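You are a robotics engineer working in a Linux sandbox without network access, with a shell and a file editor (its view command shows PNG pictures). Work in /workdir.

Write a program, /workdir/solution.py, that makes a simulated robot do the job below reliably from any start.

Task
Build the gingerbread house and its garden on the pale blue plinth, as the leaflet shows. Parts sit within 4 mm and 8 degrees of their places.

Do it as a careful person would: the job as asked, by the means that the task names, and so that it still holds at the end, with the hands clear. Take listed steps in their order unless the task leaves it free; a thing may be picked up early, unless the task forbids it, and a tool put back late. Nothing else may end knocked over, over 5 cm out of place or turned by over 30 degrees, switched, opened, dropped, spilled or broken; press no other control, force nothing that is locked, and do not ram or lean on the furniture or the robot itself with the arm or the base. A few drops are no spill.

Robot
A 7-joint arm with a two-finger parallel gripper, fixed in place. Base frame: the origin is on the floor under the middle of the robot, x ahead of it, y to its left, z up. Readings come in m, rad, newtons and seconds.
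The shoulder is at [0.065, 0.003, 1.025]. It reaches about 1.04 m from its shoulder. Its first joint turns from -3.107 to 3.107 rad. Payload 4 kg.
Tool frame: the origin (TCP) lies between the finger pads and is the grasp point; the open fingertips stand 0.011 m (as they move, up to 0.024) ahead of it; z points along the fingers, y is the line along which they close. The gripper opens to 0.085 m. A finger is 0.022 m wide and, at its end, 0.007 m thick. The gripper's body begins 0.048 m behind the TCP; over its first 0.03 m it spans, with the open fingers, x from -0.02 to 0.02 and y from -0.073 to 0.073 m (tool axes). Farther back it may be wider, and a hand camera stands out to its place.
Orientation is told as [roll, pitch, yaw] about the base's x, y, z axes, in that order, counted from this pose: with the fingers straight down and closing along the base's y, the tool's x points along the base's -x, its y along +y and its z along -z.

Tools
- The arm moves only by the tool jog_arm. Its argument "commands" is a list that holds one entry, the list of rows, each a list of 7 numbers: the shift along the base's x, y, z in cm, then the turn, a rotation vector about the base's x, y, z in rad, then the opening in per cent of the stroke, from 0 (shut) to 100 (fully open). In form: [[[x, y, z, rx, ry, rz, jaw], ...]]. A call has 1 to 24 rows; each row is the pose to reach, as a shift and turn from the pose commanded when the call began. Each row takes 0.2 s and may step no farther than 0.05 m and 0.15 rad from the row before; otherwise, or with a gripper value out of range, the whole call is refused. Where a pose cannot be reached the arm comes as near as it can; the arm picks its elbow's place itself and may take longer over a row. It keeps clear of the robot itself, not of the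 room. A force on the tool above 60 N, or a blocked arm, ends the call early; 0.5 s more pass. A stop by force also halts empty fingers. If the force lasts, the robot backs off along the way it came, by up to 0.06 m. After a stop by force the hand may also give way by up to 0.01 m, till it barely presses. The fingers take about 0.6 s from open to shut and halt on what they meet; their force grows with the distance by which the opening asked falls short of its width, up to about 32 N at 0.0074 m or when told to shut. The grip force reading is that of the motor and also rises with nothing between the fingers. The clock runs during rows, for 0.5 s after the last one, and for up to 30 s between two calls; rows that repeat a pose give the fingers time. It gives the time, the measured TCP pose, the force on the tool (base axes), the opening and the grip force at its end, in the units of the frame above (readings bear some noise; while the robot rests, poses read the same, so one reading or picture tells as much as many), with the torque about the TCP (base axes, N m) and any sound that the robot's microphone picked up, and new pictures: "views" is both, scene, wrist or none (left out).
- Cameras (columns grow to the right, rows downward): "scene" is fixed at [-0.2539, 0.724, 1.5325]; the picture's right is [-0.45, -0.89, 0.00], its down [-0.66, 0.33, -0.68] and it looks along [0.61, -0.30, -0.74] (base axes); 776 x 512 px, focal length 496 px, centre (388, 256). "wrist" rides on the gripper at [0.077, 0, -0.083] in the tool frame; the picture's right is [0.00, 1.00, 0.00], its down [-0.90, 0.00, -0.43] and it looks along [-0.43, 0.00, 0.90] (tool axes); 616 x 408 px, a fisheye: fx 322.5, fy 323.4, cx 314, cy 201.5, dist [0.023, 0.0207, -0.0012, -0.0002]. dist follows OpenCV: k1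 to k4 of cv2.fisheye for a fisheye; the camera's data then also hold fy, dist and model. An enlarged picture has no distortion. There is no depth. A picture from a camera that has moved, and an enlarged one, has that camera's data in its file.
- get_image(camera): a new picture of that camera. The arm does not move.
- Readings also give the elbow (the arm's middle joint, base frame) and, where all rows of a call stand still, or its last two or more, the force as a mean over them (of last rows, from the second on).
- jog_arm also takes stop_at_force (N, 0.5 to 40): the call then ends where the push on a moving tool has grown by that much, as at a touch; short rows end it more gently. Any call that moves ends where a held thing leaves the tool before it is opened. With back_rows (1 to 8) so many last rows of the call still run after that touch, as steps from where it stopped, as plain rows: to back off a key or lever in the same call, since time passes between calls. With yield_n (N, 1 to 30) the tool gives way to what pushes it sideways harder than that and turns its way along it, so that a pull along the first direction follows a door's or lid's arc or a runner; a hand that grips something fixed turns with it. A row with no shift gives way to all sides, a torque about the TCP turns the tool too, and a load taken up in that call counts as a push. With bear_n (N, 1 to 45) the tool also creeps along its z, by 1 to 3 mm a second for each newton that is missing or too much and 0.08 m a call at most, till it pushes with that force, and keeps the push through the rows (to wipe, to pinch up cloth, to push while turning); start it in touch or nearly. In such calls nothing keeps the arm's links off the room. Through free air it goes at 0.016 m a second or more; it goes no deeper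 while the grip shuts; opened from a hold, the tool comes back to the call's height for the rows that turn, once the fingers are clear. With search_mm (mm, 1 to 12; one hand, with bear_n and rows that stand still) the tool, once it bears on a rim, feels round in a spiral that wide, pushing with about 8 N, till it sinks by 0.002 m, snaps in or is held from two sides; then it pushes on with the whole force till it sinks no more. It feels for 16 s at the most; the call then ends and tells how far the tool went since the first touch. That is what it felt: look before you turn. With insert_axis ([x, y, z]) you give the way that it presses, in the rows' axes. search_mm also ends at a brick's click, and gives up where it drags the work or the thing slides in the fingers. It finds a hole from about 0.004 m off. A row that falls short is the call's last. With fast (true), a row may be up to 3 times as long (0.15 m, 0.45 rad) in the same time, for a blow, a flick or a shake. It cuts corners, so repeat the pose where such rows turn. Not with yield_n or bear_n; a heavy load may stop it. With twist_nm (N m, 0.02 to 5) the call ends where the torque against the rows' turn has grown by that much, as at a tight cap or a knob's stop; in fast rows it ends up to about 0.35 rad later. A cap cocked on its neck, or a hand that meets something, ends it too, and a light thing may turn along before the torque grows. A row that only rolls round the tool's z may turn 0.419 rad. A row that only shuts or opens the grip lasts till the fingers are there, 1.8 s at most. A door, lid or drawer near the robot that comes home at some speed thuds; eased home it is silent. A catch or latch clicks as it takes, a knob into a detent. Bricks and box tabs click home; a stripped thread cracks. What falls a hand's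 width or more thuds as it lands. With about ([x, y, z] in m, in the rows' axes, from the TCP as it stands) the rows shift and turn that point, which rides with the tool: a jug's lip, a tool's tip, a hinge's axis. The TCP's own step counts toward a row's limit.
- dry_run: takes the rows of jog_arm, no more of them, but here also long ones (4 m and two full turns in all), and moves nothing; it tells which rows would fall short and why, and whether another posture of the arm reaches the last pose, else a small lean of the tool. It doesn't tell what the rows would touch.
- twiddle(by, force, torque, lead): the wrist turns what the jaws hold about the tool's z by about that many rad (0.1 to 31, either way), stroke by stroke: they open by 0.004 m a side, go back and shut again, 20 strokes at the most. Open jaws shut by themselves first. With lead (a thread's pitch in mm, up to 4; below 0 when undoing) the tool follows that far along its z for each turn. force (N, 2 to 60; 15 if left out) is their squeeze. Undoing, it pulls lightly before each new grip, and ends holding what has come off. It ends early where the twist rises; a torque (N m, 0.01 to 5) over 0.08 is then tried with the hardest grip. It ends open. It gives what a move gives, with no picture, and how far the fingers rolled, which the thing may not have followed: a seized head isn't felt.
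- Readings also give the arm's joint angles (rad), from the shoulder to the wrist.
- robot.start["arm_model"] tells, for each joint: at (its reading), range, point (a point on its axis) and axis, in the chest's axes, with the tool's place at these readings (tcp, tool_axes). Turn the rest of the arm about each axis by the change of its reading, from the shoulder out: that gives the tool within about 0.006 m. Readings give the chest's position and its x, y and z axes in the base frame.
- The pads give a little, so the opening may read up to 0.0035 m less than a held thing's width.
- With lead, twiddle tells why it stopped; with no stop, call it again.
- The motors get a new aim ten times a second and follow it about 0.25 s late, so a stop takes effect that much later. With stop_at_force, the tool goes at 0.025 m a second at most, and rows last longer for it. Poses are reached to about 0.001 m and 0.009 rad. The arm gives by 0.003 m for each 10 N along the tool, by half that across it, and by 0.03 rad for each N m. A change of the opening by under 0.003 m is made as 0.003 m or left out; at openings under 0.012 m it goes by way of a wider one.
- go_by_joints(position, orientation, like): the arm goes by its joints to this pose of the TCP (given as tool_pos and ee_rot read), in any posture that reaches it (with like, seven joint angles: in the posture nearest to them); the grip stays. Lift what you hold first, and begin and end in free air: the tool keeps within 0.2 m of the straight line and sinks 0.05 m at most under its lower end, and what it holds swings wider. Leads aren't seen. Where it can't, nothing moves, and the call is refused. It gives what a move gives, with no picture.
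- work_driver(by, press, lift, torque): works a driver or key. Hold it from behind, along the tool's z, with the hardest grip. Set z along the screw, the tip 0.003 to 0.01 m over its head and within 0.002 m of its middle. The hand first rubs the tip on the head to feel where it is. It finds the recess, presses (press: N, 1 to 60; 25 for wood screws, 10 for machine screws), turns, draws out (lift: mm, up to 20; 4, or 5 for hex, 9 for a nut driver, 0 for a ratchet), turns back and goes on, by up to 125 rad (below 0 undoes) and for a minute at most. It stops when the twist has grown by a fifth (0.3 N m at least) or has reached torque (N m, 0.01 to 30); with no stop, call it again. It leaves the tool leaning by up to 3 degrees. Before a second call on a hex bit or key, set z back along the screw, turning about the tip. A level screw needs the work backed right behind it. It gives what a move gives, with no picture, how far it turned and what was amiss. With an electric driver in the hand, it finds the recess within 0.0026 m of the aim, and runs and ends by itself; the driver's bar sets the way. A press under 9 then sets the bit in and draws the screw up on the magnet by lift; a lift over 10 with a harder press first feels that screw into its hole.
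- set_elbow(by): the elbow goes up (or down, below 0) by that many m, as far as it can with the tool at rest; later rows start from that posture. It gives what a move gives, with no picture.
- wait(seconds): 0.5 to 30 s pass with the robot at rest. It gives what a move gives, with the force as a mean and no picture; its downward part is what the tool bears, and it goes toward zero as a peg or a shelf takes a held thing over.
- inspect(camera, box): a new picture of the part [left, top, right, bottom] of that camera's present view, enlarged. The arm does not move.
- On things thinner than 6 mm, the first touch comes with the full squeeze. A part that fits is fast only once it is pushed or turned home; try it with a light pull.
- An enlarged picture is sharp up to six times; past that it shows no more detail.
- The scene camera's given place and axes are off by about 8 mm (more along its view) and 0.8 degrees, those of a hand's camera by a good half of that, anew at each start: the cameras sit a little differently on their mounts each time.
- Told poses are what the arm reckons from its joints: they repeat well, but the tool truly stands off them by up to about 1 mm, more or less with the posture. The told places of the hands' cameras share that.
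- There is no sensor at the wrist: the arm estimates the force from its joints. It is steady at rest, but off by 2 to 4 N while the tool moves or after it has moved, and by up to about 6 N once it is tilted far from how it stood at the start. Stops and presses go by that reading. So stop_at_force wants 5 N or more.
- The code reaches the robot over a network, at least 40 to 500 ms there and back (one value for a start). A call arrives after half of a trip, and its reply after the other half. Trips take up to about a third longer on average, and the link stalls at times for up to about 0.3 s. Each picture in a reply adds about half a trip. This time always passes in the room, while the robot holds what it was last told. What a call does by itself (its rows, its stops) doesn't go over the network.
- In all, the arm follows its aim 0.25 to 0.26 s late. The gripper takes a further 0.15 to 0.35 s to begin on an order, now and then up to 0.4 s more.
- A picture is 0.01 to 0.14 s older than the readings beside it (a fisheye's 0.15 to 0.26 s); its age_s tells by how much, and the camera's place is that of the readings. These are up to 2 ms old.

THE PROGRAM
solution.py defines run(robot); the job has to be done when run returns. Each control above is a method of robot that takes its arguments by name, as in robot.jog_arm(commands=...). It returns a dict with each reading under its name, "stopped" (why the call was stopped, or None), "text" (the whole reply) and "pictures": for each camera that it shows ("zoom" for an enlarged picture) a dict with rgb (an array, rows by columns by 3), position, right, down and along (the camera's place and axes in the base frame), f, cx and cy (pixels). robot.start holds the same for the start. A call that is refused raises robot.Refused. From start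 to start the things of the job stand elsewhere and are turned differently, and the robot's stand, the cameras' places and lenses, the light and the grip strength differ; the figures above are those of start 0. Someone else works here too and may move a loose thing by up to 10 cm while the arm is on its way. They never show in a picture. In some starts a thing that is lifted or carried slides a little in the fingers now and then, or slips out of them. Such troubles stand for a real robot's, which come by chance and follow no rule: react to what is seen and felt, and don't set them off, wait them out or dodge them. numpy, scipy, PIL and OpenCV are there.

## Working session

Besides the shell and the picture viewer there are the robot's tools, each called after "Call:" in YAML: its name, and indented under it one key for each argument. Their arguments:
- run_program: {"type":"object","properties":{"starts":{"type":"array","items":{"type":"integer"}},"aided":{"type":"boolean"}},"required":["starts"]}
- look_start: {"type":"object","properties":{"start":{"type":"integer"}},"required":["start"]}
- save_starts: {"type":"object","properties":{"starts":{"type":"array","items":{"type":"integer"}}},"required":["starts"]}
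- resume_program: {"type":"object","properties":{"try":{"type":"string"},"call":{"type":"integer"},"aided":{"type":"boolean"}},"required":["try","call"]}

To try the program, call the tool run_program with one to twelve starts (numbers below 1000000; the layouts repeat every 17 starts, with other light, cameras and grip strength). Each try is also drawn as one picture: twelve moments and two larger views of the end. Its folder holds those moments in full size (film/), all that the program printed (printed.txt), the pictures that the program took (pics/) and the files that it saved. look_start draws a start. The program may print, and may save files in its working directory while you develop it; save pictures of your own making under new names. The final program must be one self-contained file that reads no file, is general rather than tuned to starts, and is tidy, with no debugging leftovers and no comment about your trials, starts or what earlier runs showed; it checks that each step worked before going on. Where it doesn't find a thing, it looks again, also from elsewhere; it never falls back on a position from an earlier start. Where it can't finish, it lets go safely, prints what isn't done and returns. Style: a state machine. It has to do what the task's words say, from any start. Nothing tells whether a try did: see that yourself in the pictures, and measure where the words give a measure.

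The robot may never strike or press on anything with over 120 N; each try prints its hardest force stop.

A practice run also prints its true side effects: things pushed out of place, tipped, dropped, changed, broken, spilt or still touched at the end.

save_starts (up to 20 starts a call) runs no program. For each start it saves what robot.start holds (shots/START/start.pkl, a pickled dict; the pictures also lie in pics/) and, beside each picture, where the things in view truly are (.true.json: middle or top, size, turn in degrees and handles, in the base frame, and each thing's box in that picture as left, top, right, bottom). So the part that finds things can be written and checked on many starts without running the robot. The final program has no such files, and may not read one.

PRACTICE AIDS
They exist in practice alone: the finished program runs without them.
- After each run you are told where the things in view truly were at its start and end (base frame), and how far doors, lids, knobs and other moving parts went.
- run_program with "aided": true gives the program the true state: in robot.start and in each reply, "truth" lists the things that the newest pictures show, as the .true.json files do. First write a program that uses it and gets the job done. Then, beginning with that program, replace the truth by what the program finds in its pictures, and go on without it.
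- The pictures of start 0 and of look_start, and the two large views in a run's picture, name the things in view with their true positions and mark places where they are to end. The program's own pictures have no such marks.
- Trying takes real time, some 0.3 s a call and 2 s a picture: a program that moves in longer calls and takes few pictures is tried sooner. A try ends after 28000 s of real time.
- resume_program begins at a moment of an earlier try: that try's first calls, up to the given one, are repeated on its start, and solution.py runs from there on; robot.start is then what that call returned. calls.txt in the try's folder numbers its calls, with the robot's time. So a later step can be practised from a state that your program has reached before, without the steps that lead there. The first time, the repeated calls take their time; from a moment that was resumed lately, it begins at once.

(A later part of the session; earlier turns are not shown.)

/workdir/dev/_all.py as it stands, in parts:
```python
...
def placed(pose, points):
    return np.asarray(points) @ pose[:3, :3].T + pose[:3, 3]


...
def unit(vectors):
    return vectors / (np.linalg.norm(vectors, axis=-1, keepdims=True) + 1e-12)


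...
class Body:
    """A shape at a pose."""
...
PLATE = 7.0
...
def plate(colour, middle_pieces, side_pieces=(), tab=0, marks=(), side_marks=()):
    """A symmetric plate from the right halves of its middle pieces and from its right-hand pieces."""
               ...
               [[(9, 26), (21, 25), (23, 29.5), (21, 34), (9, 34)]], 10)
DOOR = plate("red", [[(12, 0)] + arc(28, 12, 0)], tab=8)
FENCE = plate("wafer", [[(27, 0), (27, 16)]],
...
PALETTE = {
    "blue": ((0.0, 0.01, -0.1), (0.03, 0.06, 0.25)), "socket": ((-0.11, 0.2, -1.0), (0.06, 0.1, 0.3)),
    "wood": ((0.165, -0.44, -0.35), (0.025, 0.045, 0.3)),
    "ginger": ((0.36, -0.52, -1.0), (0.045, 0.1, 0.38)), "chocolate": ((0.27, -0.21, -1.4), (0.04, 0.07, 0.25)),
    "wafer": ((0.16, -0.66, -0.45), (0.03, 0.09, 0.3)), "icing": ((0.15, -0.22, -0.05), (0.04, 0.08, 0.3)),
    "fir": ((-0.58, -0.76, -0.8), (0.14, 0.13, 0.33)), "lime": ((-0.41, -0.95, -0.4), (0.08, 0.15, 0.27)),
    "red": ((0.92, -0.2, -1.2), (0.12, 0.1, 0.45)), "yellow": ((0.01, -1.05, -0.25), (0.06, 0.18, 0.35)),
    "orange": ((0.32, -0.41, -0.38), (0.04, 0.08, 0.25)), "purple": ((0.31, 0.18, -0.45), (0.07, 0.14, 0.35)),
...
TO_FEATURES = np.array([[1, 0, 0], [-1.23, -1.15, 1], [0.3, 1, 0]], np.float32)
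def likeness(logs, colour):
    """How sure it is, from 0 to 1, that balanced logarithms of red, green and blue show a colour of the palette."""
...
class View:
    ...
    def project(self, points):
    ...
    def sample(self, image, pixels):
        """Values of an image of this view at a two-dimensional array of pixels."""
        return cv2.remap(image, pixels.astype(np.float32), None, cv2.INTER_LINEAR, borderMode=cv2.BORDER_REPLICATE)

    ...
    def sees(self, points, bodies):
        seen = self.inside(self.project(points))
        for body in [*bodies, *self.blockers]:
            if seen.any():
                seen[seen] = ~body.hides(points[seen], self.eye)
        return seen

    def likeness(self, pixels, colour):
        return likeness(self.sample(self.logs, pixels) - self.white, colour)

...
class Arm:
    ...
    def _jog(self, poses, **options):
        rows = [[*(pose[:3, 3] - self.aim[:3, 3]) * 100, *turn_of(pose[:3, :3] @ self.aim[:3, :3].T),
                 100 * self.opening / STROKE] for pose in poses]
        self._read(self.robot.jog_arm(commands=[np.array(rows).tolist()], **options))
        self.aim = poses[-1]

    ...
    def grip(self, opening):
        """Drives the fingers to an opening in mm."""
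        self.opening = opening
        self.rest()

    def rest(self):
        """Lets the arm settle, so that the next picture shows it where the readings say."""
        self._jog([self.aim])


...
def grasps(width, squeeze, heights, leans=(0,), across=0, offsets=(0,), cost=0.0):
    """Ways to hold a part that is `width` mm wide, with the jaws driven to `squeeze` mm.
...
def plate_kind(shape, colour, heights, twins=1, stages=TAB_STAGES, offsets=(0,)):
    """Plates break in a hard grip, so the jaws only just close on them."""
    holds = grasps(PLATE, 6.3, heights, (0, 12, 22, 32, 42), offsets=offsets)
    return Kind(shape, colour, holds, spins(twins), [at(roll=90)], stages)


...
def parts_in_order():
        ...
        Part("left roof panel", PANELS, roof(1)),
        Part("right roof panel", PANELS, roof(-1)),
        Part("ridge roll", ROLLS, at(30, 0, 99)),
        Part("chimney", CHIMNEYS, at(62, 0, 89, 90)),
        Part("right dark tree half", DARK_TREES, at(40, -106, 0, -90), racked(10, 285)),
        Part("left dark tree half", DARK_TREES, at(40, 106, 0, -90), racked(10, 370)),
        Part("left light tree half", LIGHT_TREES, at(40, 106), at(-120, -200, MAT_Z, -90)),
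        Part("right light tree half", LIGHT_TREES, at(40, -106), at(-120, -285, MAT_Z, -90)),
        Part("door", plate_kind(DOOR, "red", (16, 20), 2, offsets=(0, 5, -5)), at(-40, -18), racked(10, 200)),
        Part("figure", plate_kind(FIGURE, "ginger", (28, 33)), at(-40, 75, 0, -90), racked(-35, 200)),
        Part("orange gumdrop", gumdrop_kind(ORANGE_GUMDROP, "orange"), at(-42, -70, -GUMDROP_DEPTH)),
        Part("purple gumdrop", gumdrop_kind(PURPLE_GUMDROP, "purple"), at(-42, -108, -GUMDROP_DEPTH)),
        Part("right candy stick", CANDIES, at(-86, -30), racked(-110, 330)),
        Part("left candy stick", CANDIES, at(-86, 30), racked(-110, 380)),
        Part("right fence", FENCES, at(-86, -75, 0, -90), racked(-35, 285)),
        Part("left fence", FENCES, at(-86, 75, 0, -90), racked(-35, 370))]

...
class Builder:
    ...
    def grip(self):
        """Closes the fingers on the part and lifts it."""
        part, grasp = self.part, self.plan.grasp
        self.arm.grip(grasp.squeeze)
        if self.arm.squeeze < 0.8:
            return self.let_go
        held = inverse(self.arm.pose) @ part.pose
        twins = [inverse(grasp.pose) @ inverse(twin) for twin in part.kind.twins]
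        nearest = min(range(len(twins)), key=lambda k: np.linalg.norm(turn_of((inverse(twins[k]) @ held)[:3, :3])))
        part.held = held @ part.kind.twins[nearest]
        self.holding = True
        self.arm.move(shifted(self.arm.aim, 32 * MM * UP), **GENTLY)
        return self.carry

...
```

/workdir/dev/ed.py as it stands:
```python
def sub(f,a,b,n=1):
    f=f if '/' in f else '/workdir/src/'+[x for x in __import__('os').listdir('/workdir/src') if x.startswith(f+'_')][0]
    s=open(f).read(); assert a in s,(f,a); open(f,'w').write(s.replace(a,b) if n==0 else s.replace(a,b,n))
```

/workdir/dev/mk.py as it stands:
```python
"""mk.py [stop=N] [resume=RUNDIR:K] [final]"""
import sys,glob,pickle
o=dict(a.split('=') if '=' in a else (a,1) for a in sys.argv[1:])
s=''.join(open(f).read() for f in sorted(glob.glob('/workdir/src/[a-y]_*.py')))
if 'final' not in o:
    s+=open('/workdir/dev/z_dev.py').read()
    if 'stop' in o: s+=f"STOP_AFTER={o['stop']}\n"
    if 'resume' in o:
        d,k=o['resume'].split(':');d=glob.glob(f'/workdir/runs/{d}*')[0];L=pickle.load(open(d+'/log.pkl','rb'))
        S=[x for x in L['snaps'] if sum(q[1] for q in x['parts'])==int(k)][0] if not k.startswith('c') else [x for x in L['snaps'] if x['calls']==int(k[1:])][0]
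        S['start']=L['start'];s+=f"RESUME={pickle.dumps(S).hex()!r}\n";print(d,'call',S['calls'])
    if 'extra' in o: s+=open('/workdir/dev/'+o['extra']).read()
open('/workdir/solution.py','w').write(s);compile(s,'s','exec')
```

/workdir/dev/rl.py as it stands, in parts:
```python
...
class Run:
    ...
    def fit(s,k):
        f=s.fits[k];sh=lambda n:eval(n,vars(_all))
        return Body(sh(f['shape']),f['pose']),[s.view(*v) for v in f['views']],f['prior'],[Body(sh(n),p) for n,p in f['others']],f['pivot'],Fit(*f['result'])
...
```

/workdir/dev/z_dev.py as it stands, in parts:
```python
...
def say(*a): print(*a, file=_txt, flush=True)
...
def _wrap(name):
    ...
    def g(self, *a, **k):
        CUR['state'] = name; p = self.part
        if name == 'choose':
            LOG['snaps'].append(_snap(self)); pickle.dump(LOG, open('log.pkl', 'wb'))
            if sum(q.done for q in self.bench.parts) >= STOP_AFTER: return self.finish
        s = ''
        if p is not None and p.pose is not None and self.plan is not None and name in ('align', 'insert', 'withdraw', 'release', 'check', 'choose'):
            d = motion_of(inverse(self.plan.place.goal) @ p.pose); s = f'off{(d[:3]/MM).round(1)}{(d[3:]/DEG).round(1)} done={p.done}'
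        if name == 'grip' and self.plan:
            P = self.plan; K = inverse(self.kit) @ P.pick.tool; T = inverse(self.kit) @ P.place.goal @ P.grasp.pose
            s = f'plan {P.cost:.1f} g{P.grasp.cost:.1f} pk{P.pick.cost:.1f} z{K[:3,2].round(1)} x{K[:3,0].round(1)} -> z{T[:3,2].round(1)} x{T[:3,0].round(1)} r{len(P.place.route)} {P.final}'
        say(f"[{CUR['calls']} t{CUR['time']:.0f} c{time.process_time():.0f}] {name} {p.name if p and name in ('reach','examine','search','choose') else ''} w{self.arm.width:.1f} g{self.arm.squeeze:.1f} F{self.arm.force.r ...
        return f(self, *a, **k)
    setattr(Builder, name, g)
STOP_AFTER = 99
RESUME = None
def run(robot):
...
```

Call:
run_program:
  starts: [0,19,21]

```text
start 0: the program ran to its end; ended at 167 s after 140 calls; force stops 0; side effects: ginger front broken; picture: runs/016_start0/film.png
truly, at the start (base frame, m): candy stick middle [0.064, 0.629, 0.76], turned -45.0 degrees; window gable middle [0.315, 0.675, 0.781], turned -45.0 degrees; side wall middle [0.226, 0.764, 0.762], turned -45.0 degrees; side wall middle [0.195, 0.732, 0.762], turned -45.0 degrees; chocolate chimney middle [0.649, 0.088, 0.742], turned -58.0 degrees; door gable middle [0.283, 0.643, 0.781], turned -45.0 degrees; dark tree half middle [0.156, 0.707, 0.76], turned -45.0 degrees; dark tree half middle [0.216, 0.647, 0.76], turned -45.0 degrees; biscuit door middle [0.276, 0.587, 0.755], turned -45.0 degrees; gingerbread figure middle [0.244, 0.555, 0.763], turned -45.0 degrees; wafer fence middle [0.124, 0.675, 0.749], turned -45.0 degrees; wafer fence middle [0.184, 0.615, 0.749], turned -45.0 degrees; light tree half middle [0.467, 0.212, 0.759], turned -45.0 degrees; roof panel middle [0.615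, 0.356, 0.736], turned 113.0 degrees; gumdrop middle [0.004, 0.57, 0.729], turned -45.0 degrees; light tree half middle [0.527, 0.152, 0.759], turned -45.0 degrees
truly, at the end (base frame, m): candy stick middle [0.064, 0.629, 0.76], turned -45.0 degrees; window gable middle [0.317, 0.679, 0.781], turned -45.0 degrees; side wall middle [0.226, 0.764, 0.762], turned -45.0 degrees; side wall middle [0.195, 0.732, 0.762], turned -45.0 degrees; chocolate chimney middle [0.649, 0.088, 0.742], turned -58.0 degrees; door gable middle [4.387, 14.99, -59.959], turned -45.0 degrees; dark tree half middle [0.156, 0.707, 0.76], turned -45.0 degrees; dark tree half middle [0.216, 0.647, 0.76], turned -45.0 degrees; biscuit door middle [0.276, 0.587, 0.755], turned -45.0 degrees; gingerbread figure middle [0.244, 0.555, 0.763], turned -45.0 degrees; wafer fence middle [0.124, 0.675, 0.749], turned -45.0 degrees; wafer fence middle [0.184, 0.615, 0.749], turned -45.0 degrees; light tree half middle [0.467, 0.212, 0.759], turned -45.0 degrees; roof panel middle [0.615, 0.356, 0.736], turned 113.0 degrees; gumdrop middle [0.004, 0.57, 0.729], turned -45.0 degrees; light tree half middle [0.527, 0.152, 0.759], turned -45.0 degrees

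start 19: the program ran to its end; ended at 194 s after 145 calls; force stops 0; side effects: none; picture: runs/016_start19/film.png
truly, at the start (base frame, m): candy stick middle [0.028, 0.665, 0.76], turned -45.0 degrees; window gable middle [0.279, 0.711, 0.781], turned -45.0 degrees; side wall middle [0.191, 0.799, 0.762], turned -45.0 degrees; side wall middle [0.159, 0.767, 0.762], turned -45.0 degrees; chocolate chimney middle [0.547, 0.238, 0.745], turned 53.0 degrees; door gable middle [0.248, 0.679, 0.781], turned -45.0 degrees; dark tree half middle [0.12, 0.742, 0.76], turned -45.0 degrees; dark tree half middle [0.18, 0.682, 0.76], turned -45.0 degrees; biscuit door middle [0.241, 0.622, 0.755], turned -45.0 degrees; gingerbread figure middle [0.209, 0.59, 0.763], turned -45.0 degrees; wafer fence middle [0.089, 0.711, 0.749], turned -45.0 degrees; wafer fence middle [0.149, 0.651, 0.749], turned -45.0 degrees; light tree half middle [0.431, 0.247, 0.759], turned -45.0 degrees; roof panel middle [0.603, 0.382, 0.736], turned 126.0 degrees; gumdrop middle [0.042, 0.698, 0.74], turned 160.0 degrees; light tree half middle [0.491, 0.187, 0.759], turned -45.0 degrees
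truly, at the end (base frame, m): candy stick middle [0.028, 0.665, 0.76], turned -45.0 degrees; window gable middle [0.279, 0.711, 0.781], turned -45.0 degrees; side wall middle [0.191, 0.799, 0.762], turned -45.0 degrees; side wall middle [0.159, 0.767, 0.762], turned -45.0 degrees; chocolate chimney middle [0.547, 0.238, 0.745], turned 53.0 degrees; door gable middle [0.248, 0.679, 0.781], turned -45.0 degrees; dark tree half middle [0.12, 0.742, 0.76], turned -45.0 degrees; dark tree half middle [0.18, 0.682, 0.76], turned -45.0 degrees; biscuit door middle [0.241, 0.622, 0.755], turned -45.0 degrees; gingerbread figure middle [0.209, 0.59, 0.763], turned -45.0 degrees; wafer fence middle [0.089, 0.711, 0.749], turned -45.0 degrees; wafer fence middle [0.149, 0.651, 0.749], turned -45.0 degrees; light tree half middle [0.431, 0.247, 0.759], turned -45.0 degrees; roof panel middle [0.603, 0.382, 0.736], turned 126.0 degrees; gumdrop middle [0.042, 0.698, 0.74], turned 160.0 degrees; light tree half middle [0.491, 0.187, 0.759], turned -45.0 degrees

start 21: the program ran to its end; ended at 160 s after 141 calls; force stops 0; side effects: none; picture: runs/016_start21/film.png
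truly, at the start (base frame, m): candy stick middle [-0.007, 0.629, 0.76], turned -45.0 degrees; window gable middle [0.244, 0.675, 0.781], turned -45.0 degrees; side wall middle [0.156, 0.764, 0.762], turned -45.0 degrees; side wall middle [0.124, 0.732, 0.762], turned -45.0 degrees; chocolate chimney middle [0.339, 0.199, 0.742], turned 54.0 degrees; door gable middle [0.212, 0.643, 0.781], turned -45.0 degrees; dark tree half middle [0.085, 0.707, 0.76], turned -45.0 degrees; dark tree half middle [0.145, 0.647, 0.76], turned -45.0 degrees; biscuit door middle [0.205, 0.587, 0.755], turned -45.0 degrees; gingerbread figure middle [0.173, 0.555, 0.763], turned -45.0 degrees; wafer fence middle [0.053, 0.675, 0.749], turned -45.0 degrees; wafer fence middle [0.113, 0.615, 0.749], turned -45.0 degrees; light tree half middle [0.396, 0.212, 0.759], turned -45.0 degrees; roof panel middle [0.57, 0.322, 0.736], turned -46.0 degrees; gumdrop middle [0.033, 0.774, 0.734], turned 28.0 degrees; light tree half middle [0.456, 0.152, 0.759], turned -45.0 degrees
truly, at the end (base frame, m): candy stick middle [-0.007, 0.629, 0.76], turned -45.0 degrees; window gable middle [0.244, 0.675, 0.781], turned -45.0 degrees; side wall middle [0.156, 0.764, 0.762], turned -45.0 degrees; side wall middle [0.124, 0.732, 0.762], turned -45.0 degrees; chocolate chimney middle [0.339, 0.199, 0.742], turned 54.0 degrees; door gable middle [0.213, 0.643, 0.781], turned -45.0 degrees; dark tree half middle [0.085, 0.707, 0.76], turned -45.0 degrees; dark tree half middle [0.145, 0.647, 0.76], turned -45.0 degrees; biscuit door middle [0.205, 0.587, 0.755], turned -45.0 degrees; gingerbread figure middle [0.173, 0.555, 0.763], turned -45.0 degrees; wafer fence middle [0.053, 0.675, 0.749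], turned -45.0 degrees; wafer fence middle [0.113, 0.615, 0.749], turned -45.0 degrees; light tree half middle [0.396, 0.212, 0.759], turned -45.0 degrees; roof panel middle [0.57, 0.322, 0.736], turned -46.0 degrees; gumdrop middle [0.033, 0.774, 0.734], turned 28.0 degrees; light tree half middle [0.456, 0.152, 0.759], turned -45.0 degrees
```

```bash
cd /workdir; for s in 0 19 21; do echo $s; grep -E "from|SOUND|STOP" runs/016_start$s/log.txt | cut -c1-150; done
```

```text
0
6.3 from 20.4: 6.8/0.1 6.8/1.3 6.8/0.7 6.8/0.3 | 6.8/0.0
6.3 from 20.1: 6.8/2.9 6.8/2.2 6.8/2.2 6.8/2.4 | 6.8/3.1
6.3 from 19.7: 6.8/3.6 6.8/3.4 6.8/3.1 6.8/3.3 | 6.8/3.7
6.3 from 19.7: 6.8/4.1 6.8/4.1 6.8/3.9 6.8/3.4 | 6.8/3.3
6.1 from 19.7: 6.8/3.6 6.8/3.0 6.8/3.7 6.8/3.6 | 6.8/3.9
6.1 from 10.9: 6.8/3.1 6.8/4.4 6.8/3.5 6.8/3.9 | 6.8/3.8
6.1 from 10.9: 6.8/4.2 6.8/4.0 6.8/4.0 6.8/3.9 | 6.8/4.0
5.9 from 10.9: 6.8/3.7 6.8/4.2 6.8/4.2 6.8/4.1 | 6.8/4.1
5.9 from 19.7: 6.8/3.8 6.8/4.3 6.8/4.0 6.8/4.3 | 6.8/4.1
5.9 from 19.7: 6.8/3.8 6.8/4.2 6.8/3.9 6.8/3.8 | 6.8/4.0
6.3 from 19.7: 6.8/4.1 6.8/3.5 6.8/3.9 6.8/4.4 | 6.8/3.6
6.3 from 19.7: 6.8/3.8 6.8/4.1 6.8/4.0 6.8/3.9 | 6.8/3.4
6.6 from 19.7: 7.5/0.0 7.5/0.0 7.5/0.1 7.5/0.0 | 7.5/0.1
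6.6 from 20.4: 7.1/0.6 7.1/0.6 7.1/0.2 7.1/0.1 | 6.8/0.2
5.75 from 20.1: 6.1/25.3 6.1/24.8 6.1/25.5 6.1/25.5 | 6.1/25.1
5.75 from 20.1: 6.1/0.1 6.1/0.1 6.1/0.1 6.1/0.0 | 6.1/0.0
19
6.3 from 20.4: 6.8/0.6 6.8/0.5 6.8/1.2 6.8/0.4 | 6.8/0.9
6.3 from 20.0: 6.8/1.7 6.8/1.8 6.8/1.5 6.8/1.5 | 6.8/1.4
6.3 from 20.0: 6.8/2.2 6.8/2.5 6.8/2.1 6.8/2.5 | 6.8/1.8
6.3 from 20.0: 6.8/2.6 6.8/1.8 6.8/2.7 6.8/2.2 | 6.8/2.4
6.1 from 19.6: 7.2/2.3 6.8/2.9 6.8/2.7 6.8/2.5 | 6.8/2.4
6.1 from 10.8: 6.8/2.4 6.8/2.5 6.8/2.8 6.8/2.8 | 6.8/2.5
6.1 from 10.8: 6.8/2.5 6.8/2.4 6.8/2.1 6.8/2.7 | 6.8/2.4
5.9 from 10.8: 6.8/2.2 6.8/2.8 6.8/2.8 6.8/3.1 | 6.8/2.8
5.9 from 19.6: 6.8/2.5 6.8/2.6 6.8/2.4 6.8/3.0 | 6.8/2.4
5.9 from 19.6: 6.8/2.9 6.8/2.2 6.8/2.3 6.8/2.7 | 6.8/2.6
6.3 from 19.6: 6.8/2.3 6.8/2.3 6.8/2.9 6.8/2.0 | 6.8/2.9
6.3 from 19.6: 6.8/2.4 6.8/2.2 6.8/2.8 6.8/2.4 | 6.8/2.8
6.6 from 19.6: 6.8/2.9 6.8/2.4 6.8/2.2 6.8/2.6 | 6.8/2.7
6.6 from 19.6: 7.2/2.7 6.8/2.9 6.8/3.2 6.8/2.9 | 6.8/2.8
5.75 from 19.6: 6.8/2.1 6.8/2.3 6.8/2.5 6.8/2.6 | 6.8/3.0
5.75 from 19.6: 6.8/2.3 6.8/2.8 6.8/2.5 6.8/2.2 | 6.8/3.1
21
6.3 from 20.1: 6.8/2.0 6.8/2.3 6.8/1.8 6.8/1.8 | 6.8/2.5
6.3 from 20.1: 6.8/2.2 6.8/2.5 6.8/2.1 6.8/2.1 | 6.8/2.3
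6.3 from 20.1: 6.8/2.3 6.8/3.0 6.8/2.5 6.8/2.5 | 6.8/2.9
6.3 from 20.1: 6.8/2.3 6.8/1.9 6.8/2.2 6.8/2.5 | 6.8/2.1
6.1 from 20.1: 7.1/2.1 7.1/2.4 6.8/2.7 6.8/2.5 | 6.8/2.8
6.1 from 10.9: 6.8/1.9 6.8/2.5 6.8/2.1 6.8/2.2 | 6.8/2.2
6.1 from 10.9: 6.8/2.3 6.8/2.7 6.8/2.8 6.8/2.7 | 6.8/3.2
5.9 from 10.9: 6.8/3.6 6.8/2.1 6.8/3.1 6.8/2.7 | 6.8/2.3
5.9 from 20.1: 6.8/2.1 6.8/2.5 6.8/2.4 6.8/2.7 | 6.8/2.6
5.9 from 20.1: 6.8/2.4 6.8/1.9 6.8/2.6 6.8/2.1 | 6.8/2.4
6.3 from 20.1: 6.8/2.5 6.8/2.6 6.8/3.0 6.8/2.3 | 6.8/2.4
6.3 from 20.1: 6.8/2.9 6.8/2.2 6.8/2.4 6.8/2.8 | 6.8/2.6
6.6 from 20.1: 6.8/2.6 6.8/2.4 6.8/2.4 6.8/2.6 | 6.8/2.1
6.6 from 20.1: 6.8/2.4 6.8/2.6 6.8/2.3 6.8/2.9 | 6.8/2.6
5.75 from 20.1: 6.8/2.0 6.8/2.9 6.8/2.6 6.8/2.8 | 6.8/2.7
5.75 from 20.1: 6.8/2.6 6.8/2.2 6.8/2.5 6.8/2.1 | 6.8/2.2
```

```bash
cd /workdir/dev; cat > t19.py <<'E'
from rl import *
D=collections.defaultdict(list)
for name in sys.argv[1:]:
    R=Run(name)
    for k,f in enumerate(R.fits):
        if f['result'][1]<(0.5 if f['shape']!='DOOR' else .25) or (f['shape']=='PLINTH' and k%5): continue
        b,V,prior,O,pv,r=R.fit(k);b=Body(b.shape,r.pose)
        P,N,C=(c[::len(c)//300+1] for c in b.shape.skin);P=placed(b.pose,P);N=N@b.pose[:3,:3].T
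        for v in V:
            if v.white is None: continue
            s=(unit(v.eye-P)*N).sum(1)>.4;s[s]=v.sees(P[s],[b,*O])
            if s.sum()<3: continue
            F=(v.sample(v.logs,v.project(P[s])[None])[0]-v.white)@TO_FEATURES
            for c in set(C[s]):
                if (C[s]==c).sum()>4: D[f['shape'],c,v.camera].append(F[C[s]==c])
for k in sorted(D):
    if k[1] not in PALETTE: continue
    F=np.vstack(D[k]);q=np.percentile(F,[10,50,90],axis=0)
    l=likeness(F@np.linalg.inv(TO_FEATURES),k[1])
    print(f'{k[0][:10]:10} {k[1]:9} {k[2]} n{len(D[k]):3} like{l.mean():.2f}',*[q[:,i].round(2) for i in range(3)])
E
python t19.py 015_start12 015_start0 015_start19
```

```text
CHIMNEY    chocolate scene n  4 like0.90 [0.3  0.34 0.37] [-0.31 -0.2  -0.13] [-1.64 -1.45 -1.37]
CHIMNEY    chocolate wrist n 20 like0.94 [0.24 0.3  0.34] [-0.28 -0.2  -0.14] [-1.62 -1.38 -1.03]
CHIMNEY    icing     scene n  4 like0.95 [0.1  0.12 0.15] [-0.25 -0.21 -0.04] [-0.45 -0.12  0.17]
CHIMNEY    icing     wrist n 14 like0.95 [0.1  0.12 0.13] [-0.23 -0.21 -0.14] [-0.46 -0.05  0.07]
DARK_TREE  fir       scene n 10 like0.69 [-0.77 -0.7  -0.2 ] [-0.76 -0.51 -0.29] [-1.06 -0.8  -0.5 ]
DARK_TREE  fir       wrist n 14 like0.73 [-0.79 -0.73 -0.31] [-0.91 -0.8  -0.17] [-1.89 -0.83 -0.64]
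DOOR       red       scene n  7 like0.09 [0.31 0.96 1.1 ] [0.02 0.16 0.24] [-2.01 -1.62 -1.15]
DOOR       red       wrist n 11 like0.22 [0.43 0.88 1.03] [-0.11  0.16  0.29] [-2.52 -1.57 -1.3 ]
DOOR_GABLE ginger    scene n 11 like0.83 [0.24 0.35 0.38] [-0.49 -0.39 -0.19] [-1.2  -1.08 -0.75]
DOOR_GABLE ginger    wrist n 21 like0.80 [0.24 0.34 0.38] [-0.65 -0.53 -0.14] [-1.42 -1.02 -0.8 ]
DOOR_GABLE icing     scene n  1 like0.88 [0.16 0.21 0.23] [-0.14 -0.11 -0.04] [-0.57 -0.47 -0.3 ]
LIGHT_TREE lime      scene n 12 like0.84 [-0.51 -0.45 -0.24] [-1.09 -0.93 -0.68] [-0.76 -0.4  -0.24]
LIGHT_TREE lime      wrist n 16 like0.82 [-0.51 -0.48 -0.32] [-1.18 -1.06 -0.66] [-1.15 -0.41 -0.27]
PANEL      ginger    scene n 17 like0.93 [0.31 0.36 0.39] [-0.56 -0.47 -0.35] [-1.26 -0.94 -0.76]
PANEL      ginger    wrist n 33 like0.91 [0.3  0.36 0.39] [-0.57 -0.46 -0.33] [-1.33 -0.99 -0.8 ]
PANEL      red       scene n  2 like0.81 [0.94 1.02 1.07] [-0.19 -0.09  0.03] [-1.51 -1.34 -0.97]
PANEL      red       wrist n 24 like0.77 [0.81 0.96 1.03] [-0.24 -0.11  0.04] [-2.35 -1.73 -1.13]
PLINTH     blue      wrist n 15 like0.95 [-0.03 -0.    0.01] [-0.01  0.02  0.06] [-0.45 -0.1   0.03]
ROLL       wafer     scene n  8 like0.75 [0.15 0.17 0.22] [-0.7  -0.63 -0.46] [-1.32 -0.45 -0.22]
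ROLL       wafer     wrist n 16 like0.74 [0.13 0.15 0.18] [-0.72 -0.63 -0.44] [-1.23 -0.52 -0.31]
WALL       ginger    scene n 20 like0.76 [0.19 0.34 0.38] [-0.58 -0.43 -0.16] [-1.76 -1.2  -0.76]
WALL       ginger    wrist n 28 like0.68 [0.24 0.35 0.38] [-0.52 -0.41 -0.11] [-1.84 -1.15 -0.96]
WINDOW_GAB ginger    scene n 10 like0.88 [0.3  0.35 0.38] [-0.49 -0.41 -0.27] [-1.41 -1.19 -0.74]
WINDOW_GAB ginger    wrist n 14 like0.77 [0.26 0.34 0.38] [-0.65 -0.52 -0.06] [-1.75 -1.05 -0.87]
WINDOW_GAB icing     scene n  1 like0.92 [0.17 0.19 0.23] [-0.2  -0.18 -0.06] [-0.66 -0.52 -0.42]
```

```bash
cd /workdir/dev; python - <<'E'
from ed import sub
sub('c','''    "ginger": ((0.36, -0.52, -1.0), (0.045, 0.1, 0.38)), "chocolate": ((0.27, -0.21, -1.4), (0.04, 0.07, 0.25)),''',
'''    "ginger": ((0.35, -0.49, -1.08), (0.045, 0.11, 0.4)), "chocolate": ((0.29, -0.21, -1.4), (0.045, 0.07, 0.27)),''')
sub('c','''    "fir": ((-0.58, -0.76, -0.8), (0.14, 0.13, 0.33)), "lime": ((-0.41, -0.95, -0.4), (0.08, 0.15, 0.27)),
    "red": ((0.92, -0.2, -1.2), (0.12, 0.1, 0.45)), "yellow"''','''    "fir": ((-0.63, -0.7, -0.9), (0.16, 0.2, 0.42)), "lime": ((-0.43, -0.96, -0.45), (0.09, 0.17, 0.33)),
    "crimson": ((0.85, 0.13, -1.55), (0.2, 0.12, 0.45)),
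    "red": ((0.94, -0.15, -1.4), (0.12, 0.12, 0.5)), "yellow"''')
sub('b','DOOR = plate("red"','DOOR = plate("crimson"')
sub('f','plate_kind(DOOR, "red"','plate_kind(DOOR, "crimson"')
sub('f','grasps(PLATE, 6.3,','grasps(PLATE, 6.15,')
sub('i','''        self.arm.grip(grasp.squeeze)
        if self.arm.squeeze < 0.8:
            return self.let_go
''','''        for enough in (2.4, 2.2, 2.0, 1.7, 1.2):
            self.arm.grip(grasp.squeeze)
            if self.arm.squeeze > enough:
                break
            self.arm.grip(grasp.width + 6)
        else:
            return self.let_go
''')
sub('e','''        self.opening = opening
        self.rest()
''','''        self.opening = opening
        self._jog([self.aim] * 3)
''')
s=open('z_dev.py').read()
s=s.replace("""            if sum(q.done""","""            q = next((q for q in self.bench.parts if not q.done), None)
            if SKIP and q and self.attempts[q.name] >= 2: q.done = True; print('SKIPPED', q.name); say('SKIPPED', q.name)
            if sum(q.done""").replace("STOP_AFTER = 99","STOP_AFTER = 99\nSKIP = False")
open('z_dev.py','w').write(s)
s=open('mk.py').read().replace("    if 'resume' in o:","    if 'skip' in o: s+='SKIP=True\\n'\n    if 'resume' in o:");open('mk.py','w').write(s)
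E
python mk.py skip
```

```text
(no output)
```

Call:
run_program:
  starts: [12,19,20,21,23,25]

```text
start 12: the program ran to its end; ended at 2011 s after 1189 calls; force stops 0; side effects: ginger drop2 broken; picture: runs/017_start12/film.png
truly, at the start (base frame, m): candy stick middle [0.39, 0.5, 0.76], turned -90.0 degrees; window gable middle [0.6, 0.355, 0.781], turned -90.0 degrees; side wall middle [0.6, 0.48, 0.762], turned -90.0 degrees; side wall middle [0.555, 0.48, 0.762], turned -90.0 degrees; chocolate chimney middle [0.351, -0.233, 0.745], turned -90.0 degrees; door gable middle [0.555, 0.355, 0.781], turned -90.0 degrees; dark tree half middle [0.51, 0.49, 0.76], turned -90.0 degrees; dark tree half middle [0.51, 0.405, 0.76], turned -90.0 degrees; biscuit door middle [0.51, 0.32, 0.755], turned -90.0 degrees; gingerbread figure middle [0.465, 0.32, 0.763], turned -90.0 degrees; wafer fence middle [0.465, 0.49, 0.749], turned -90.0 degrees; wafer fence middle [0.465, 0.405, 0.749], turned -90.0 degrees; light tree half middle [0.38, -0.08, 0.759], turned -90.0 degrees; roof panel middle [0.605, -0.122, 0.736], turned -50.0 degrees; gumdrop middle [0.32, 0.455, 0.734], turned -80.0 degrees; light tree half middle [0.38, -0.165, 0.759], turned -90.0 degrees
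truly, at the end (base frame, m): candy stick middle [0.414, 0.15, 0.761], turned -180.0 degrees; window gable middle [0.576, 0.12, 0.782], turned -90.0 degrees; side wall middle [0.53, 0.166, 0.763], turned -180.0 degrees; side wall middle [0.53, 0.073, 0.763], turned 180.0 degrees; chocolate chimney middle [0.561, 0.12, 0.851], turned 90.0 degrees; door gable middle [0.484, 0.12, 0.782], turned -90.0 degrees; dark tree half middle [0.54, 0.226, 0.761], turned 91.0 degrees; dark tree half middle [0.54, 0.014, 0.761], turned -90.0 degrees; biscuit door middle [0.51, 0.32, 0.755], turned -90.0 degrees; gingerbread figure middle [0.46, 0.195, 0.764], turned -90.0 degrees; wafer fence middle [0.414, 0.195, 0.75], turned 90.0 degrees; wafer fence middle [0.414, 0.045, 0.75], turned -90.0 degrees; light tree half middle [0.54, 0.226, 0.775], turned 1.0 degrees; roof panel middle [0.53, 0.153, 0.824], turned -90.0 degrees; gumdrop middle [0.32, 0.455, 0.734], turned -80.0 degrees; light tree half middle [0.54, 0.014, 0.775], turned 0.0 degrees
stopped: stopped in row 6: the held thing left the tool; the commanded pose is now the measured one
the right roof panel has left the fingers
SKIPPED door
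SKIPPED orange gumdrop
stopped: stopped in row 3: the held thing left the tool; the commanded pose is now the measured one
SKIPPED purple gumdrop
SKIPPED left fence
the house and its garden are built

start 19: the program ran to its end; ended at 3016 s after 1995 calls; force stops 0; side effects: none; picture: runs/017_start19/film.png
truly, at the start (base frame, m): candy stick middle [0.028, 0.665, 0.76], turned -45.0 degrees; window gable middle [0.279, 0.711, 0.781], turned -45.0 degrees; side wall middle [0.191, 0.799, 0.762], turned -45.0 degrees; side wall middle [0.159, 0.767, 0.762], turned -45.0 degrees; chocolate chimney middle [0.547, 0.238, 0.745], turned 53.0 degrees; door gable middle [0.248, 0.679, 0.781], turned -45.0 degrees; dark tree half middle [0.12, 0.742, 0.76], turned -45.0 degrees; dark tree half middle [0.18, 0.682, 0.76], turned -45.0 degrees; biscuit door middle [0.241, 0.622, 0.755], turned -45.0 degrees; gingerbread figure middle [0.209, 0.59, 0.763], turned -45.0 degrees; wafer fence middle [0.089, 0.711, 0.749], turned -45.0 degrees; wafer fence middle [0.149, 0.651, 0.749], turned -45.0 degrees; light tree half middle [0.431, 0.247, 0.759], turned -45.0 degrees; roof panel middle [0.603, 0.382, 0.736], turned 126.0 degrees; gumdrop middle [0.042, 0.698, 0.74], turned 160.0 degrees; light tree half middle [0.491, 0.187, 0.759], turned -45.0 degrees
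truly, at the end (base frame, m): candy stick middle [0.293, 0.434, 0.761], turned -76.0 degrees; window gable middle [0.431, 0.529, 0.783], turned -45.0 degrees; side wall middle [0.191, 0.799, 0.762], turned -45.0 degrees; side wall middle [0.43, 0.462, 0.763], turned -136.0 degrees; chocolate chimney middle [0.421, 0.506, 0.764], turned 141.0 degrees; door gable middle [0.36, 0.466, 0.79], turned -44.0 degrees; dark tree half middle [0.329, 0.58, 0.764], turned 135.0 degrees; dark tree half middle [0.502, 0.435, 0.751], turned -60.0 degrees; biscuit door middle [0.241, 0.622, 0.755], turned -45.0 degrees; gingerbread figure middle [0.276, 0.515, 0.761], turned -33.0 degrees; wafer fence middle [0.262, 0.466, 0.75], turned 135.0 degrees; wafer fence middle [0.368, 0.36, 0.75], turned 135.0 degrees; light tree half middle [0.333, 0.58, 0.803], turned 47.0 degrees; roof panel middle [0.346, 0.527, 0.752], turned 74.0 degrees; gumdrop middle [0.395, 0.394, 0.744], turned 146.0 degrees; light tree half middle [0.471, 0.42, 0.786], turned 45.0 degrees
SKIPPED left wall
stopped: stopped in row 1: the held thing left the tool; the commanded pose is now the measured one
the left roof panel has left the fingers
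stopped: the arm fell short of its goal
stopped: the arm fell short of its goal
stopped: the arm fell short of its goal
stopped: the arm fell short of its goal
stopped: the arm fell short of its goal
stopped: stopped in row 4: the held thing left the tool; the commanded pose is now the measured one
the right roof panel has left the fingers
SKIPPED right roof panel
SKIPPED ridge roll
SKIPPED chimney
SKIPPED right dark tree half
SKIPPED left light tree half
stopped: stopped in row 10: the force on the tool changed by as much as was asked; the commanded pose now lies on the row's line, as far along as the tool got
stopped: stopped in row 10: the force on the tool changed by as much as was asked; the commanded pose now lies on the row's line, as far along as the tool got
stopped: stopped in row 9: the force on the tool changed by as much as was asked; the commanded pose now lies on the row's line, as far along as the tool got
SKIPPED door
SKIPPED figure
the house and its garden are built

start 20: the program ran to its end; ended at 1320 s after 988 calls; force stops 0; side effects: none; picture: runs/017_start20/film.png
truly, at the start (base frame, m): candy stick middle [0.028, 0.523, 0.76], turned -45.0 degrees; window gable middle [0.279, 0.569, 0.781], turned -45.0 degrees; side wall middle [0.191, 0.658, 0.762], turned -45.0 degrees; side wall middle [0.159, 0.626, 0.762], turned -45.0 degrees; chocolate chimney middle [0.472, 0.015, 0.745], turned 126.0 degrees; door gable middle [0.248, 0.537, 0.781], turned -45.0 degrees; dark tree half middle [0.12, 0.601, 0.76], turned -45.0 degrees; dark tree half middle [0.18, 0.541, 0.76], turned -45.0 degrees; biscuit door middle [0.241, 0.481, 0.755], turned -45.0 degrees; gingerbread figure middle [0.209, 0.449, 0.763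], turned -45.0 degrees; wafer fence middle [0.089, 0.569, 0.749], turned -45.0 degrees; wafer fence middle [0.149, 0.509, 0.749], turned -45.0 degrees; light tree half middle [0.431, 0.106, 0.759], turned -45.0 degrees; roof panel middle [0.622, 0.181, 0.736], turned -136.0 degrees; gumdrop middle [0.272, 0.756, 0.734], turned 160.0 degrees; light tree half middle [0.491, 0.046, 0.759], turned -45.0 degrees
truly, at the end (base frame, m): candy stick middle [0.293, 0.293, 0.761], turned -105.0 degrees; window gable middle [0.429, 0.386, 0.782], turned -45.0 degrees; side wall middle [0.363, 0.386, 0.763], turned -135.0 degrees; side wall middle [0.429, 0.321, 0.763], turned -135.0 degrees; chocolate chimney middle [0.418, 0.376, 0.851], turned 135.0 degrees; door gable middle [0.363, 0.321, 0.782], turned -45.0 degrees; dark tree half middle [0.328, 0.436, 0.761], turned -44.0 degrees; dark tree half middle [0.478, 0.285, 0.761], turned 135.0 degrees; biscuit door middle [0.359, 0.291, 0.756], turned -134.0 degrees; gingerbread figure middle [0.294, 0.357, 0.764], turned -45.0 degrees; wafer fence middle [0.261, 0.325, 0.75], turned 135.0 degrees; wafer fence middle [0.367, 0.218, 0.75], turned -45.0 degrees; light tree half middle [0.328, 0.435, 0.775], turned -134.0 degrees; roof panel middle [0.42, 0.33, 0.824], turned -45.0 degrees; gumdrop middle [0.394, 0.253, 0.744], turned 175.0 degrees; light tree half middle [0.478, 0.285, 0.775], turned -134.0 degrees
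SKIPPED purple gumdrop
the house and its garden are built

start 21: the program ran to its end; ended at 1466 s after 1128 calls; force stops 0; side effects: none; picture: runs/017_start21/film.png
truly, at the start (base frame, m): candy stick middle [-0.007, 0.629, 0.76], turned -45.0 degrees; window gable middle [0.244, 0.675, 0.781], turned -45.0 degrees; side wall middle [0.156, 0.764, 0.762], turned -45.0 degrees; side wall middle [0.124, 0.732, 0.762], turned -45.0 degrees; chocolate chimney middle [0.339, 0.199, 0.742], turned 54.0 degrees; door gable middle [0.212, 0.643, 0.781], turned -45.0 degrees; dark tree half middle [0.085, 0.707, 0.76], turned -45.0 degrees; dark tree half middle [0.145, 0.647, 0.76], turned -45.0 degrees; biscuit door middle [0.205, 0.587, 0.755], turned -45.0 degrees; gingerbread figure middle [0.173, 0.555, 0.763], turned -45.0 degrees; wafer fence middle [0.053, 0.675, 0.749], turned -45.0 degrees; wafer fence middle [0.113, 0.615, 0.749], turned -45.0 degrees; light tree half middle [0.396, 0.212, 0.759], turned -45.0 degrees; roof panel middle [0.57, 0.322, 0.736], turned -46.0 degrees; gumdrop middle [0.033, 0.774, 0.734], turned 28.0 degrees; light tree half middle [0.456, 0.152, 0.759], turned -45.0 degrees
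truly, at the end (base frame, m): candy stick middle [0.257, 0.399, 0.761], turned 17.0 degrees; window gable middle [0.393, 0.492, 0.782], turned -45.0 degrees; side wall middle [0.328, 0.492, 0.763], turned -135.0 degrees; side wall middle [0.393, 0.427, 0.763], turned -135.0 degrees; chocolate chimney middle [0.383, 0.482, 0.851], turned 135.0 degrees; door gable middle [0.328, 0.427, 0.782], turned -45.0 degrees; dark tree half middle [0.293, 0.542, 0.761], turned 135.0 degrees; dark tree half middle [0.443, 0.392, 0.761], turned -45.0 degrees; biscuit door middle [0.205, 0.587, 0.755], turned -45.0 degrees; gingerbread figure middle [0.258, 0.463, 0.764], turned -45.0 degrees; wafer fence middle [0.226, 0.431, 0.75], turned 134.0 degrees; wafer fence middle [0.332, 0.324, 0.75], turned -45.0 degrees; light tree half middle [0.293, 0.542, 0.775], turned 45.0 degrees; roof panel middle [0.337, 0.483, 0.824], turned -45.0 degrees; gumdrop middle [0.36, 0.359, 0.744], turned 24.0 degrees; light tree half middle [0.443, 0.392, 0.775], turned 45.0 degrees
stopped: stopped in row 7: the held thing left the tool; the commanded pose is now the measured one
the left roof panel has left the fingers
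SKIPPED door
the house and its garden are built

start 23: the program ran to its end; ended at 1147 s after 896 calls; force stops 0; side effects: none; picture: runs/017_start23/film.png
truly, at the start (base frame, m): candy stick middle [0.099, 0.523, 0.76], turned -45.0 degrees; window gable middle [0.35, 0.569, 0.781], turned -45.0 degrees; side wall middle [0.262, 0.658, 0.762], turned -45.0 degrees; side wall middle [0.23, 0.626, 0.762], turned -45.0 degrees; chocolate chimney middle [0.648, -0.099, 0.731], turned 30.0 degrees; door gable middle [0.318, 0.537, 0.781], turned -45.0 degrees; dark tree half middle [0.191, 0.601, 0.76], turned -45.0 degrees; dark tree half middle [0.251, 0.541, 0.76], turned -45.0 degrees; biscuit door middle [0.311, 0.481, 0.755], turned -45.0 degrees; gingerbread figure middle [0.279, 0.449, 0.763], turned -45.0 degrees; wafer fence middle [0.159, 0.569, 0.749], turned -45.0 degrees; wafer fence middle [0.219, 0.509, 0.749], turned -45.0 degrees; light tree half middle [0.502, 0.106, 0.759], turned -45.0 degrees; roof panel middle [0.629, 0.219, 0.736], turned -45.0 degrees; gumdrop middle [0.011, 0.641, 0.734], turned -163.0 degrees; light tree half middle [0.562, 0.046, 0.759], turned -45.0 degrees
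truly, at the end (base frame, m): candy stick middle [0.364, 0.293, 0.761], turned -180.0 degrees; window gable middle [0.499, 0.386, 0.782], turned -45.0 degrees; side wall middle [0.434, 0.386, 0.763], turned -135.0 degrees; side wall middle [0.5, 0.32, 0.763], turned -135.0 degrees; chocolate chimney middle [0.648, -0.099, 0.731], turned 30.0 degrees; door gable middle [0.434, 0.321, 0.782], turned -45.0 degrees; dark tree half middle [0.399, 0.435, 0.761], turned 135.0 degrees; dark tree half middle [0.549, 0.286, 0.761], turned 135.0 degrees; biscuit door middle [0.311, 0.481, 0.755], turned -45.0 degrees; gingerbread figure middle [0.364, 0.357, 0.764], turned -45.0 degrees; wafer fence middle [0.332, 0.325, 0.75], turned -45.0 degrees; wafer fence middle [0.438, 0.218, 0.75], turned -46.0 degrees; light tree half middle [0.399, 0.436, 0.775], turned -134.0 degrees; roof panel middle [0.443, 0.378, 0.824], turned 135.0 degrees; gumdrop middle [0.466, 0.253, 0.744], turned -77.0 degrees; light tree half middle [0.549, 0.286, 0.775], turned -134.0 degrees
SKIPPED ridge roll
SKIPPED chimney
SKIPPED door
the house and its garden are built

start 25: the program ran to its end; ended at 1444 s after 877 calls; force stops 0; side effects: none; picture: runs/017_start25/film.png
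truly, at the start (base frame, m): candy stick middle [0.028, 0.665, 0.76], turned -45.0 degrees; window gable middle [0.279, 0.711, 0.781], turned -45.0 degrees; side wall middle [0.191, 0.799, 0.762], turned -45.0 degrees; side wall middle [0.159, 0.767, 0.762], turned -45.0 degrees; chocolate chimney middle [0.291, 0.291, 0.739], turned 132.0 degrees; door gable middle [0.248, 0.679, 0.781], turned -45.0 degrees; dark tree half middle [0.12, 0.742, 0.76], turned -45.0 degrees; dark tree half middle [0.18, 0.682, 0.76], turned -45.0 degrees; biscuit door middle [0.241, 0.622, 0.755], turned -45.0 degrees; gingerbread figure middle [0.209, 0.59, 0.763], turned -45.0 degrees; wafer fence middle [0.089, 0.711, 0.749], turned -45.0 degrees; wafer fence middle [0.149, 0.651, 0.749], turned -45.0 degrees; light tree half middle [0.431, 0.247, 0.759], turned -45.0 degrees; roof panel middle [0.68, 0.188, 0.736], turned -178.0 degrees; gumdrop middle [0.0, 0.767, 0.734], turned 60.0 degrees; light tree half middle [0.491, 0.187, 0.759], turned -45.0 degrees
truly, at the end (base frame, m): candy stick middle [0.293, 0.434, 0.761], turned -45.0 degrees; window gable middle [0.429, 0.527, 0.782], turned -45.0 degrees; side wall middle [0.191, 0.799, 0.762], turned -45.0 degrees; side wall middle [0.429, 0.462, 0.763], turned -135.0 degrees; chocolate chimney middle [0.419, 0.518, 0.851], turned 135.0 degrees; door gable middle [0.364, 0.463, 0.782], turned -45.0 degrees; dark tree half middle [0.328, 0.577, 0.761], turned 134.0 degrees; dark tree half middle [0.478, 0.427, 0.761], turned -45.0 degrees; biscuit door middle [0.359, 0.433, 0.756], turned -135.0 degrees; gingerbread figure middle [0.294, 0.498, 0.764], turned -45.0 degrees; wafer fence middle [0.261, 0.466, 0.75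], turned -45.0 degrees; wafer fence middle [0.367, 0.36, 0.75], turned -45.0 degrees; light tree half middle [0.328, 0.577, 0.775], turned 46.0 degrees; roof panel middle [0.372, 0.519, 0.824], turned -45.0 degrees; gumdrop middle [0.394, 0.395, 0.744], turned 71.0 degrees; light tree half middle [0.478, 0.427, 0.775], turned 45.0 degrees
SKIPPED left wall
SKIPPED purple gumdrop
stopped: the arm fell short of its goal
the house and its garden are built
```

```bash
cd /workdir; for s in 12 21 19; do echo == $s; grep -B9 -A3 "held thing left" runs/017_start$s/log.txt | grep -E "^\[|STOP" | cut -c1-230 | sed 's/the commanded pose is now the measured one//'; done
```

```text
== 12
[268 t442 c52] examine right roof panel w27.2 g0.0 F[ 1. -2. -1.] 
[280 t466 c52] reach right roof panel w27.2 g0.1 F[ 1. -1.  0.] 
[289 t485 c53] grip  w31.1 g0.1 F[ 1. -1.  1.] plan 0.0 g0.0 pk0.0 z[-0. -0. -1.] x[ 0.3  0.9 -0. ] -> z[-0.   0.6 -0.8] x[ 0.7 -0.6 -0.4] r2 True
   STOPPED jog_arm stopped in row 6: the held thing left the tool;  time_s: 489.6 tool_pos: [0.5017, -0.2645, 0.7779] ee_rot: [0.011, 0.011, -1.934] contact_force: [0.0, -0.8, -1.7] moment
[291 t490 c53] recover  w16.0 g0.0 F[ 0. -1. -2.] 
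[292 t491 c53] lost  w16.0 g0.2 F[-1. -1. -2.] 
[294 t495 c53] search right roof panel w31.1 g0.2 F[ 0. -0. -2.] 
[903 t1536 c116] examine purple gumdrop w30.8 g0.0 F[-1. -2. -1.] 
[912 t1552 c116] reach purple gumdrop w30.8 g0.1 F[-1. -2. -1.] 
[919 t1566 c120] grip  w30.8 g0.1 F[ 1. -0. -0.] plan 0.2 g0.0 pk0.1 z[ 0.  0. -1.] x[1. 0. 0.] -> z[ 0. -0. -1.] x[ 0.7  0.7 -0. ] r2 True
   STOPPED jog_arm stopped in row 3: the held thing left the tool;  time_s: 1568.8 tool_pos: [0.4279, 0.3093, 0.7644] ee_rot: [-0.001, 0.012, -3.14] contact_force: [0.4, -0.3, 0.1] mean fo
[920 t1569 c120] recover  w21.3 g2.2 F[ 0. -0.  0.] 
[922 t1572 c120] choose purple gumdrop w16.0 g0.1 F[-0. -0. -0.] off[188.2 231.2  -1.4][ -0.   -0.8 -74.9] done=False
[922 t1572 c120] examine purple gumdrop w16.0 g0.1 F[-0. -0. -0.] 
== 21
[228 t306 c44] reach left roof panel w15.6 g0.0 F[-1. -2.  0.] 
[237 t325 c45] grip  w30.8 g0.1 F[-0. -1.  0.] plan 0.3 g0.0 pk0.0 z[-0. -0. -1.] x[ 0.  1. -0.] -> z[ 0.  -0.6 -0.8] x[ 0.   0.8 -0.6] r2 True
[239 t329 c45] carry  w18.0 g3.7 F[-1. -0. -2.] 
   STOPPED jog_arm stopped in row 7: the held thing left the tool;  time_s: 331.2 tool_pos: [0.571, 0.3216, 0.9002] ee_rot: [0.002, 0.012, -0.801] contact_force: [0.5, -1.3, -1.1] moment: 
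[240 t331 c45] recover  w15.6 g0.0 F[ 0. -1. -1.] 
[241 t332 c45] lost  w15.6 g0.0 F[ 0. -2. -2.] 
[243 t336 c45] search left roof panel w30.8 g0.1 F[ 1. -1. -1.] 
== 19
[397 t560 c49] align  w17.9 g3.8 F[-1. -1.  2.] off[-0.4 -0.5  9. ][-5.8  0.8  0.2] done=False
[402 t564 c49] align  w17.9 g4.2 F[ 0. -1.  1.] off[ 0.1 -0.7  9.1][-4.6  1.3  0. ] done=False
[407 t569 c49] align  w17.5 g2.7 F[-0.  0. -0.] off[ 0.1 -1.2  9.3][-3.9  1.2 -0. ] done=False
   STOPPED jog_arm stopped in row 1: the held thing left the tool;  time_s: 569.6 tool_pos: [0.3654, 0.5224, 0.8575] ee_rot: [0.079, -0.087, -0.75] contact_force: [-0.1, -0.2, 0.0] mean fo
[408 t570 c49] recover  w16.0 g0.1 F[-0. -0.  0.] 
[409 t571 c49] lost  w16.0 g0.0 F[-1. -1. -1.] 
[411 t574 c49] search left roof panel w30.8 g0.1 F[-0. -1. -1.] 
[698 t1012 c63] carry  w17.9 g4.2 F[ 1.  1. -2.] 
[700 t1015 c63] approach  w17.9 g3.7 F[-0.  2. -1.] 
[706 t1021 c64] align  w16.8 g2.7 F[ 2. -0.  1.] off[-0.7  0.4 32.7][-8.8  7.7 -2. ] done=False
   STOPPED jog_arm stopped in row 4: the held thing left the tool;  time_s: 1025.2 tool_pos: [0.4334, 0.4379, 0.8405] ee_rot: [-1.202, 1.149, -2.567] contact_force: [1.4, 0.3, -2.1] moment
[711 t1025 c64] recover  w26.0 g0.0 F[ 1.  0. -2.] 
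[712 t1027 c64] lost  w15.6 g0.0 F[ 1.  2. -3.] 
[714 t1030 c64] search right roof panel w30.8 g0.1 F[ 1.  2. -3.] 
```

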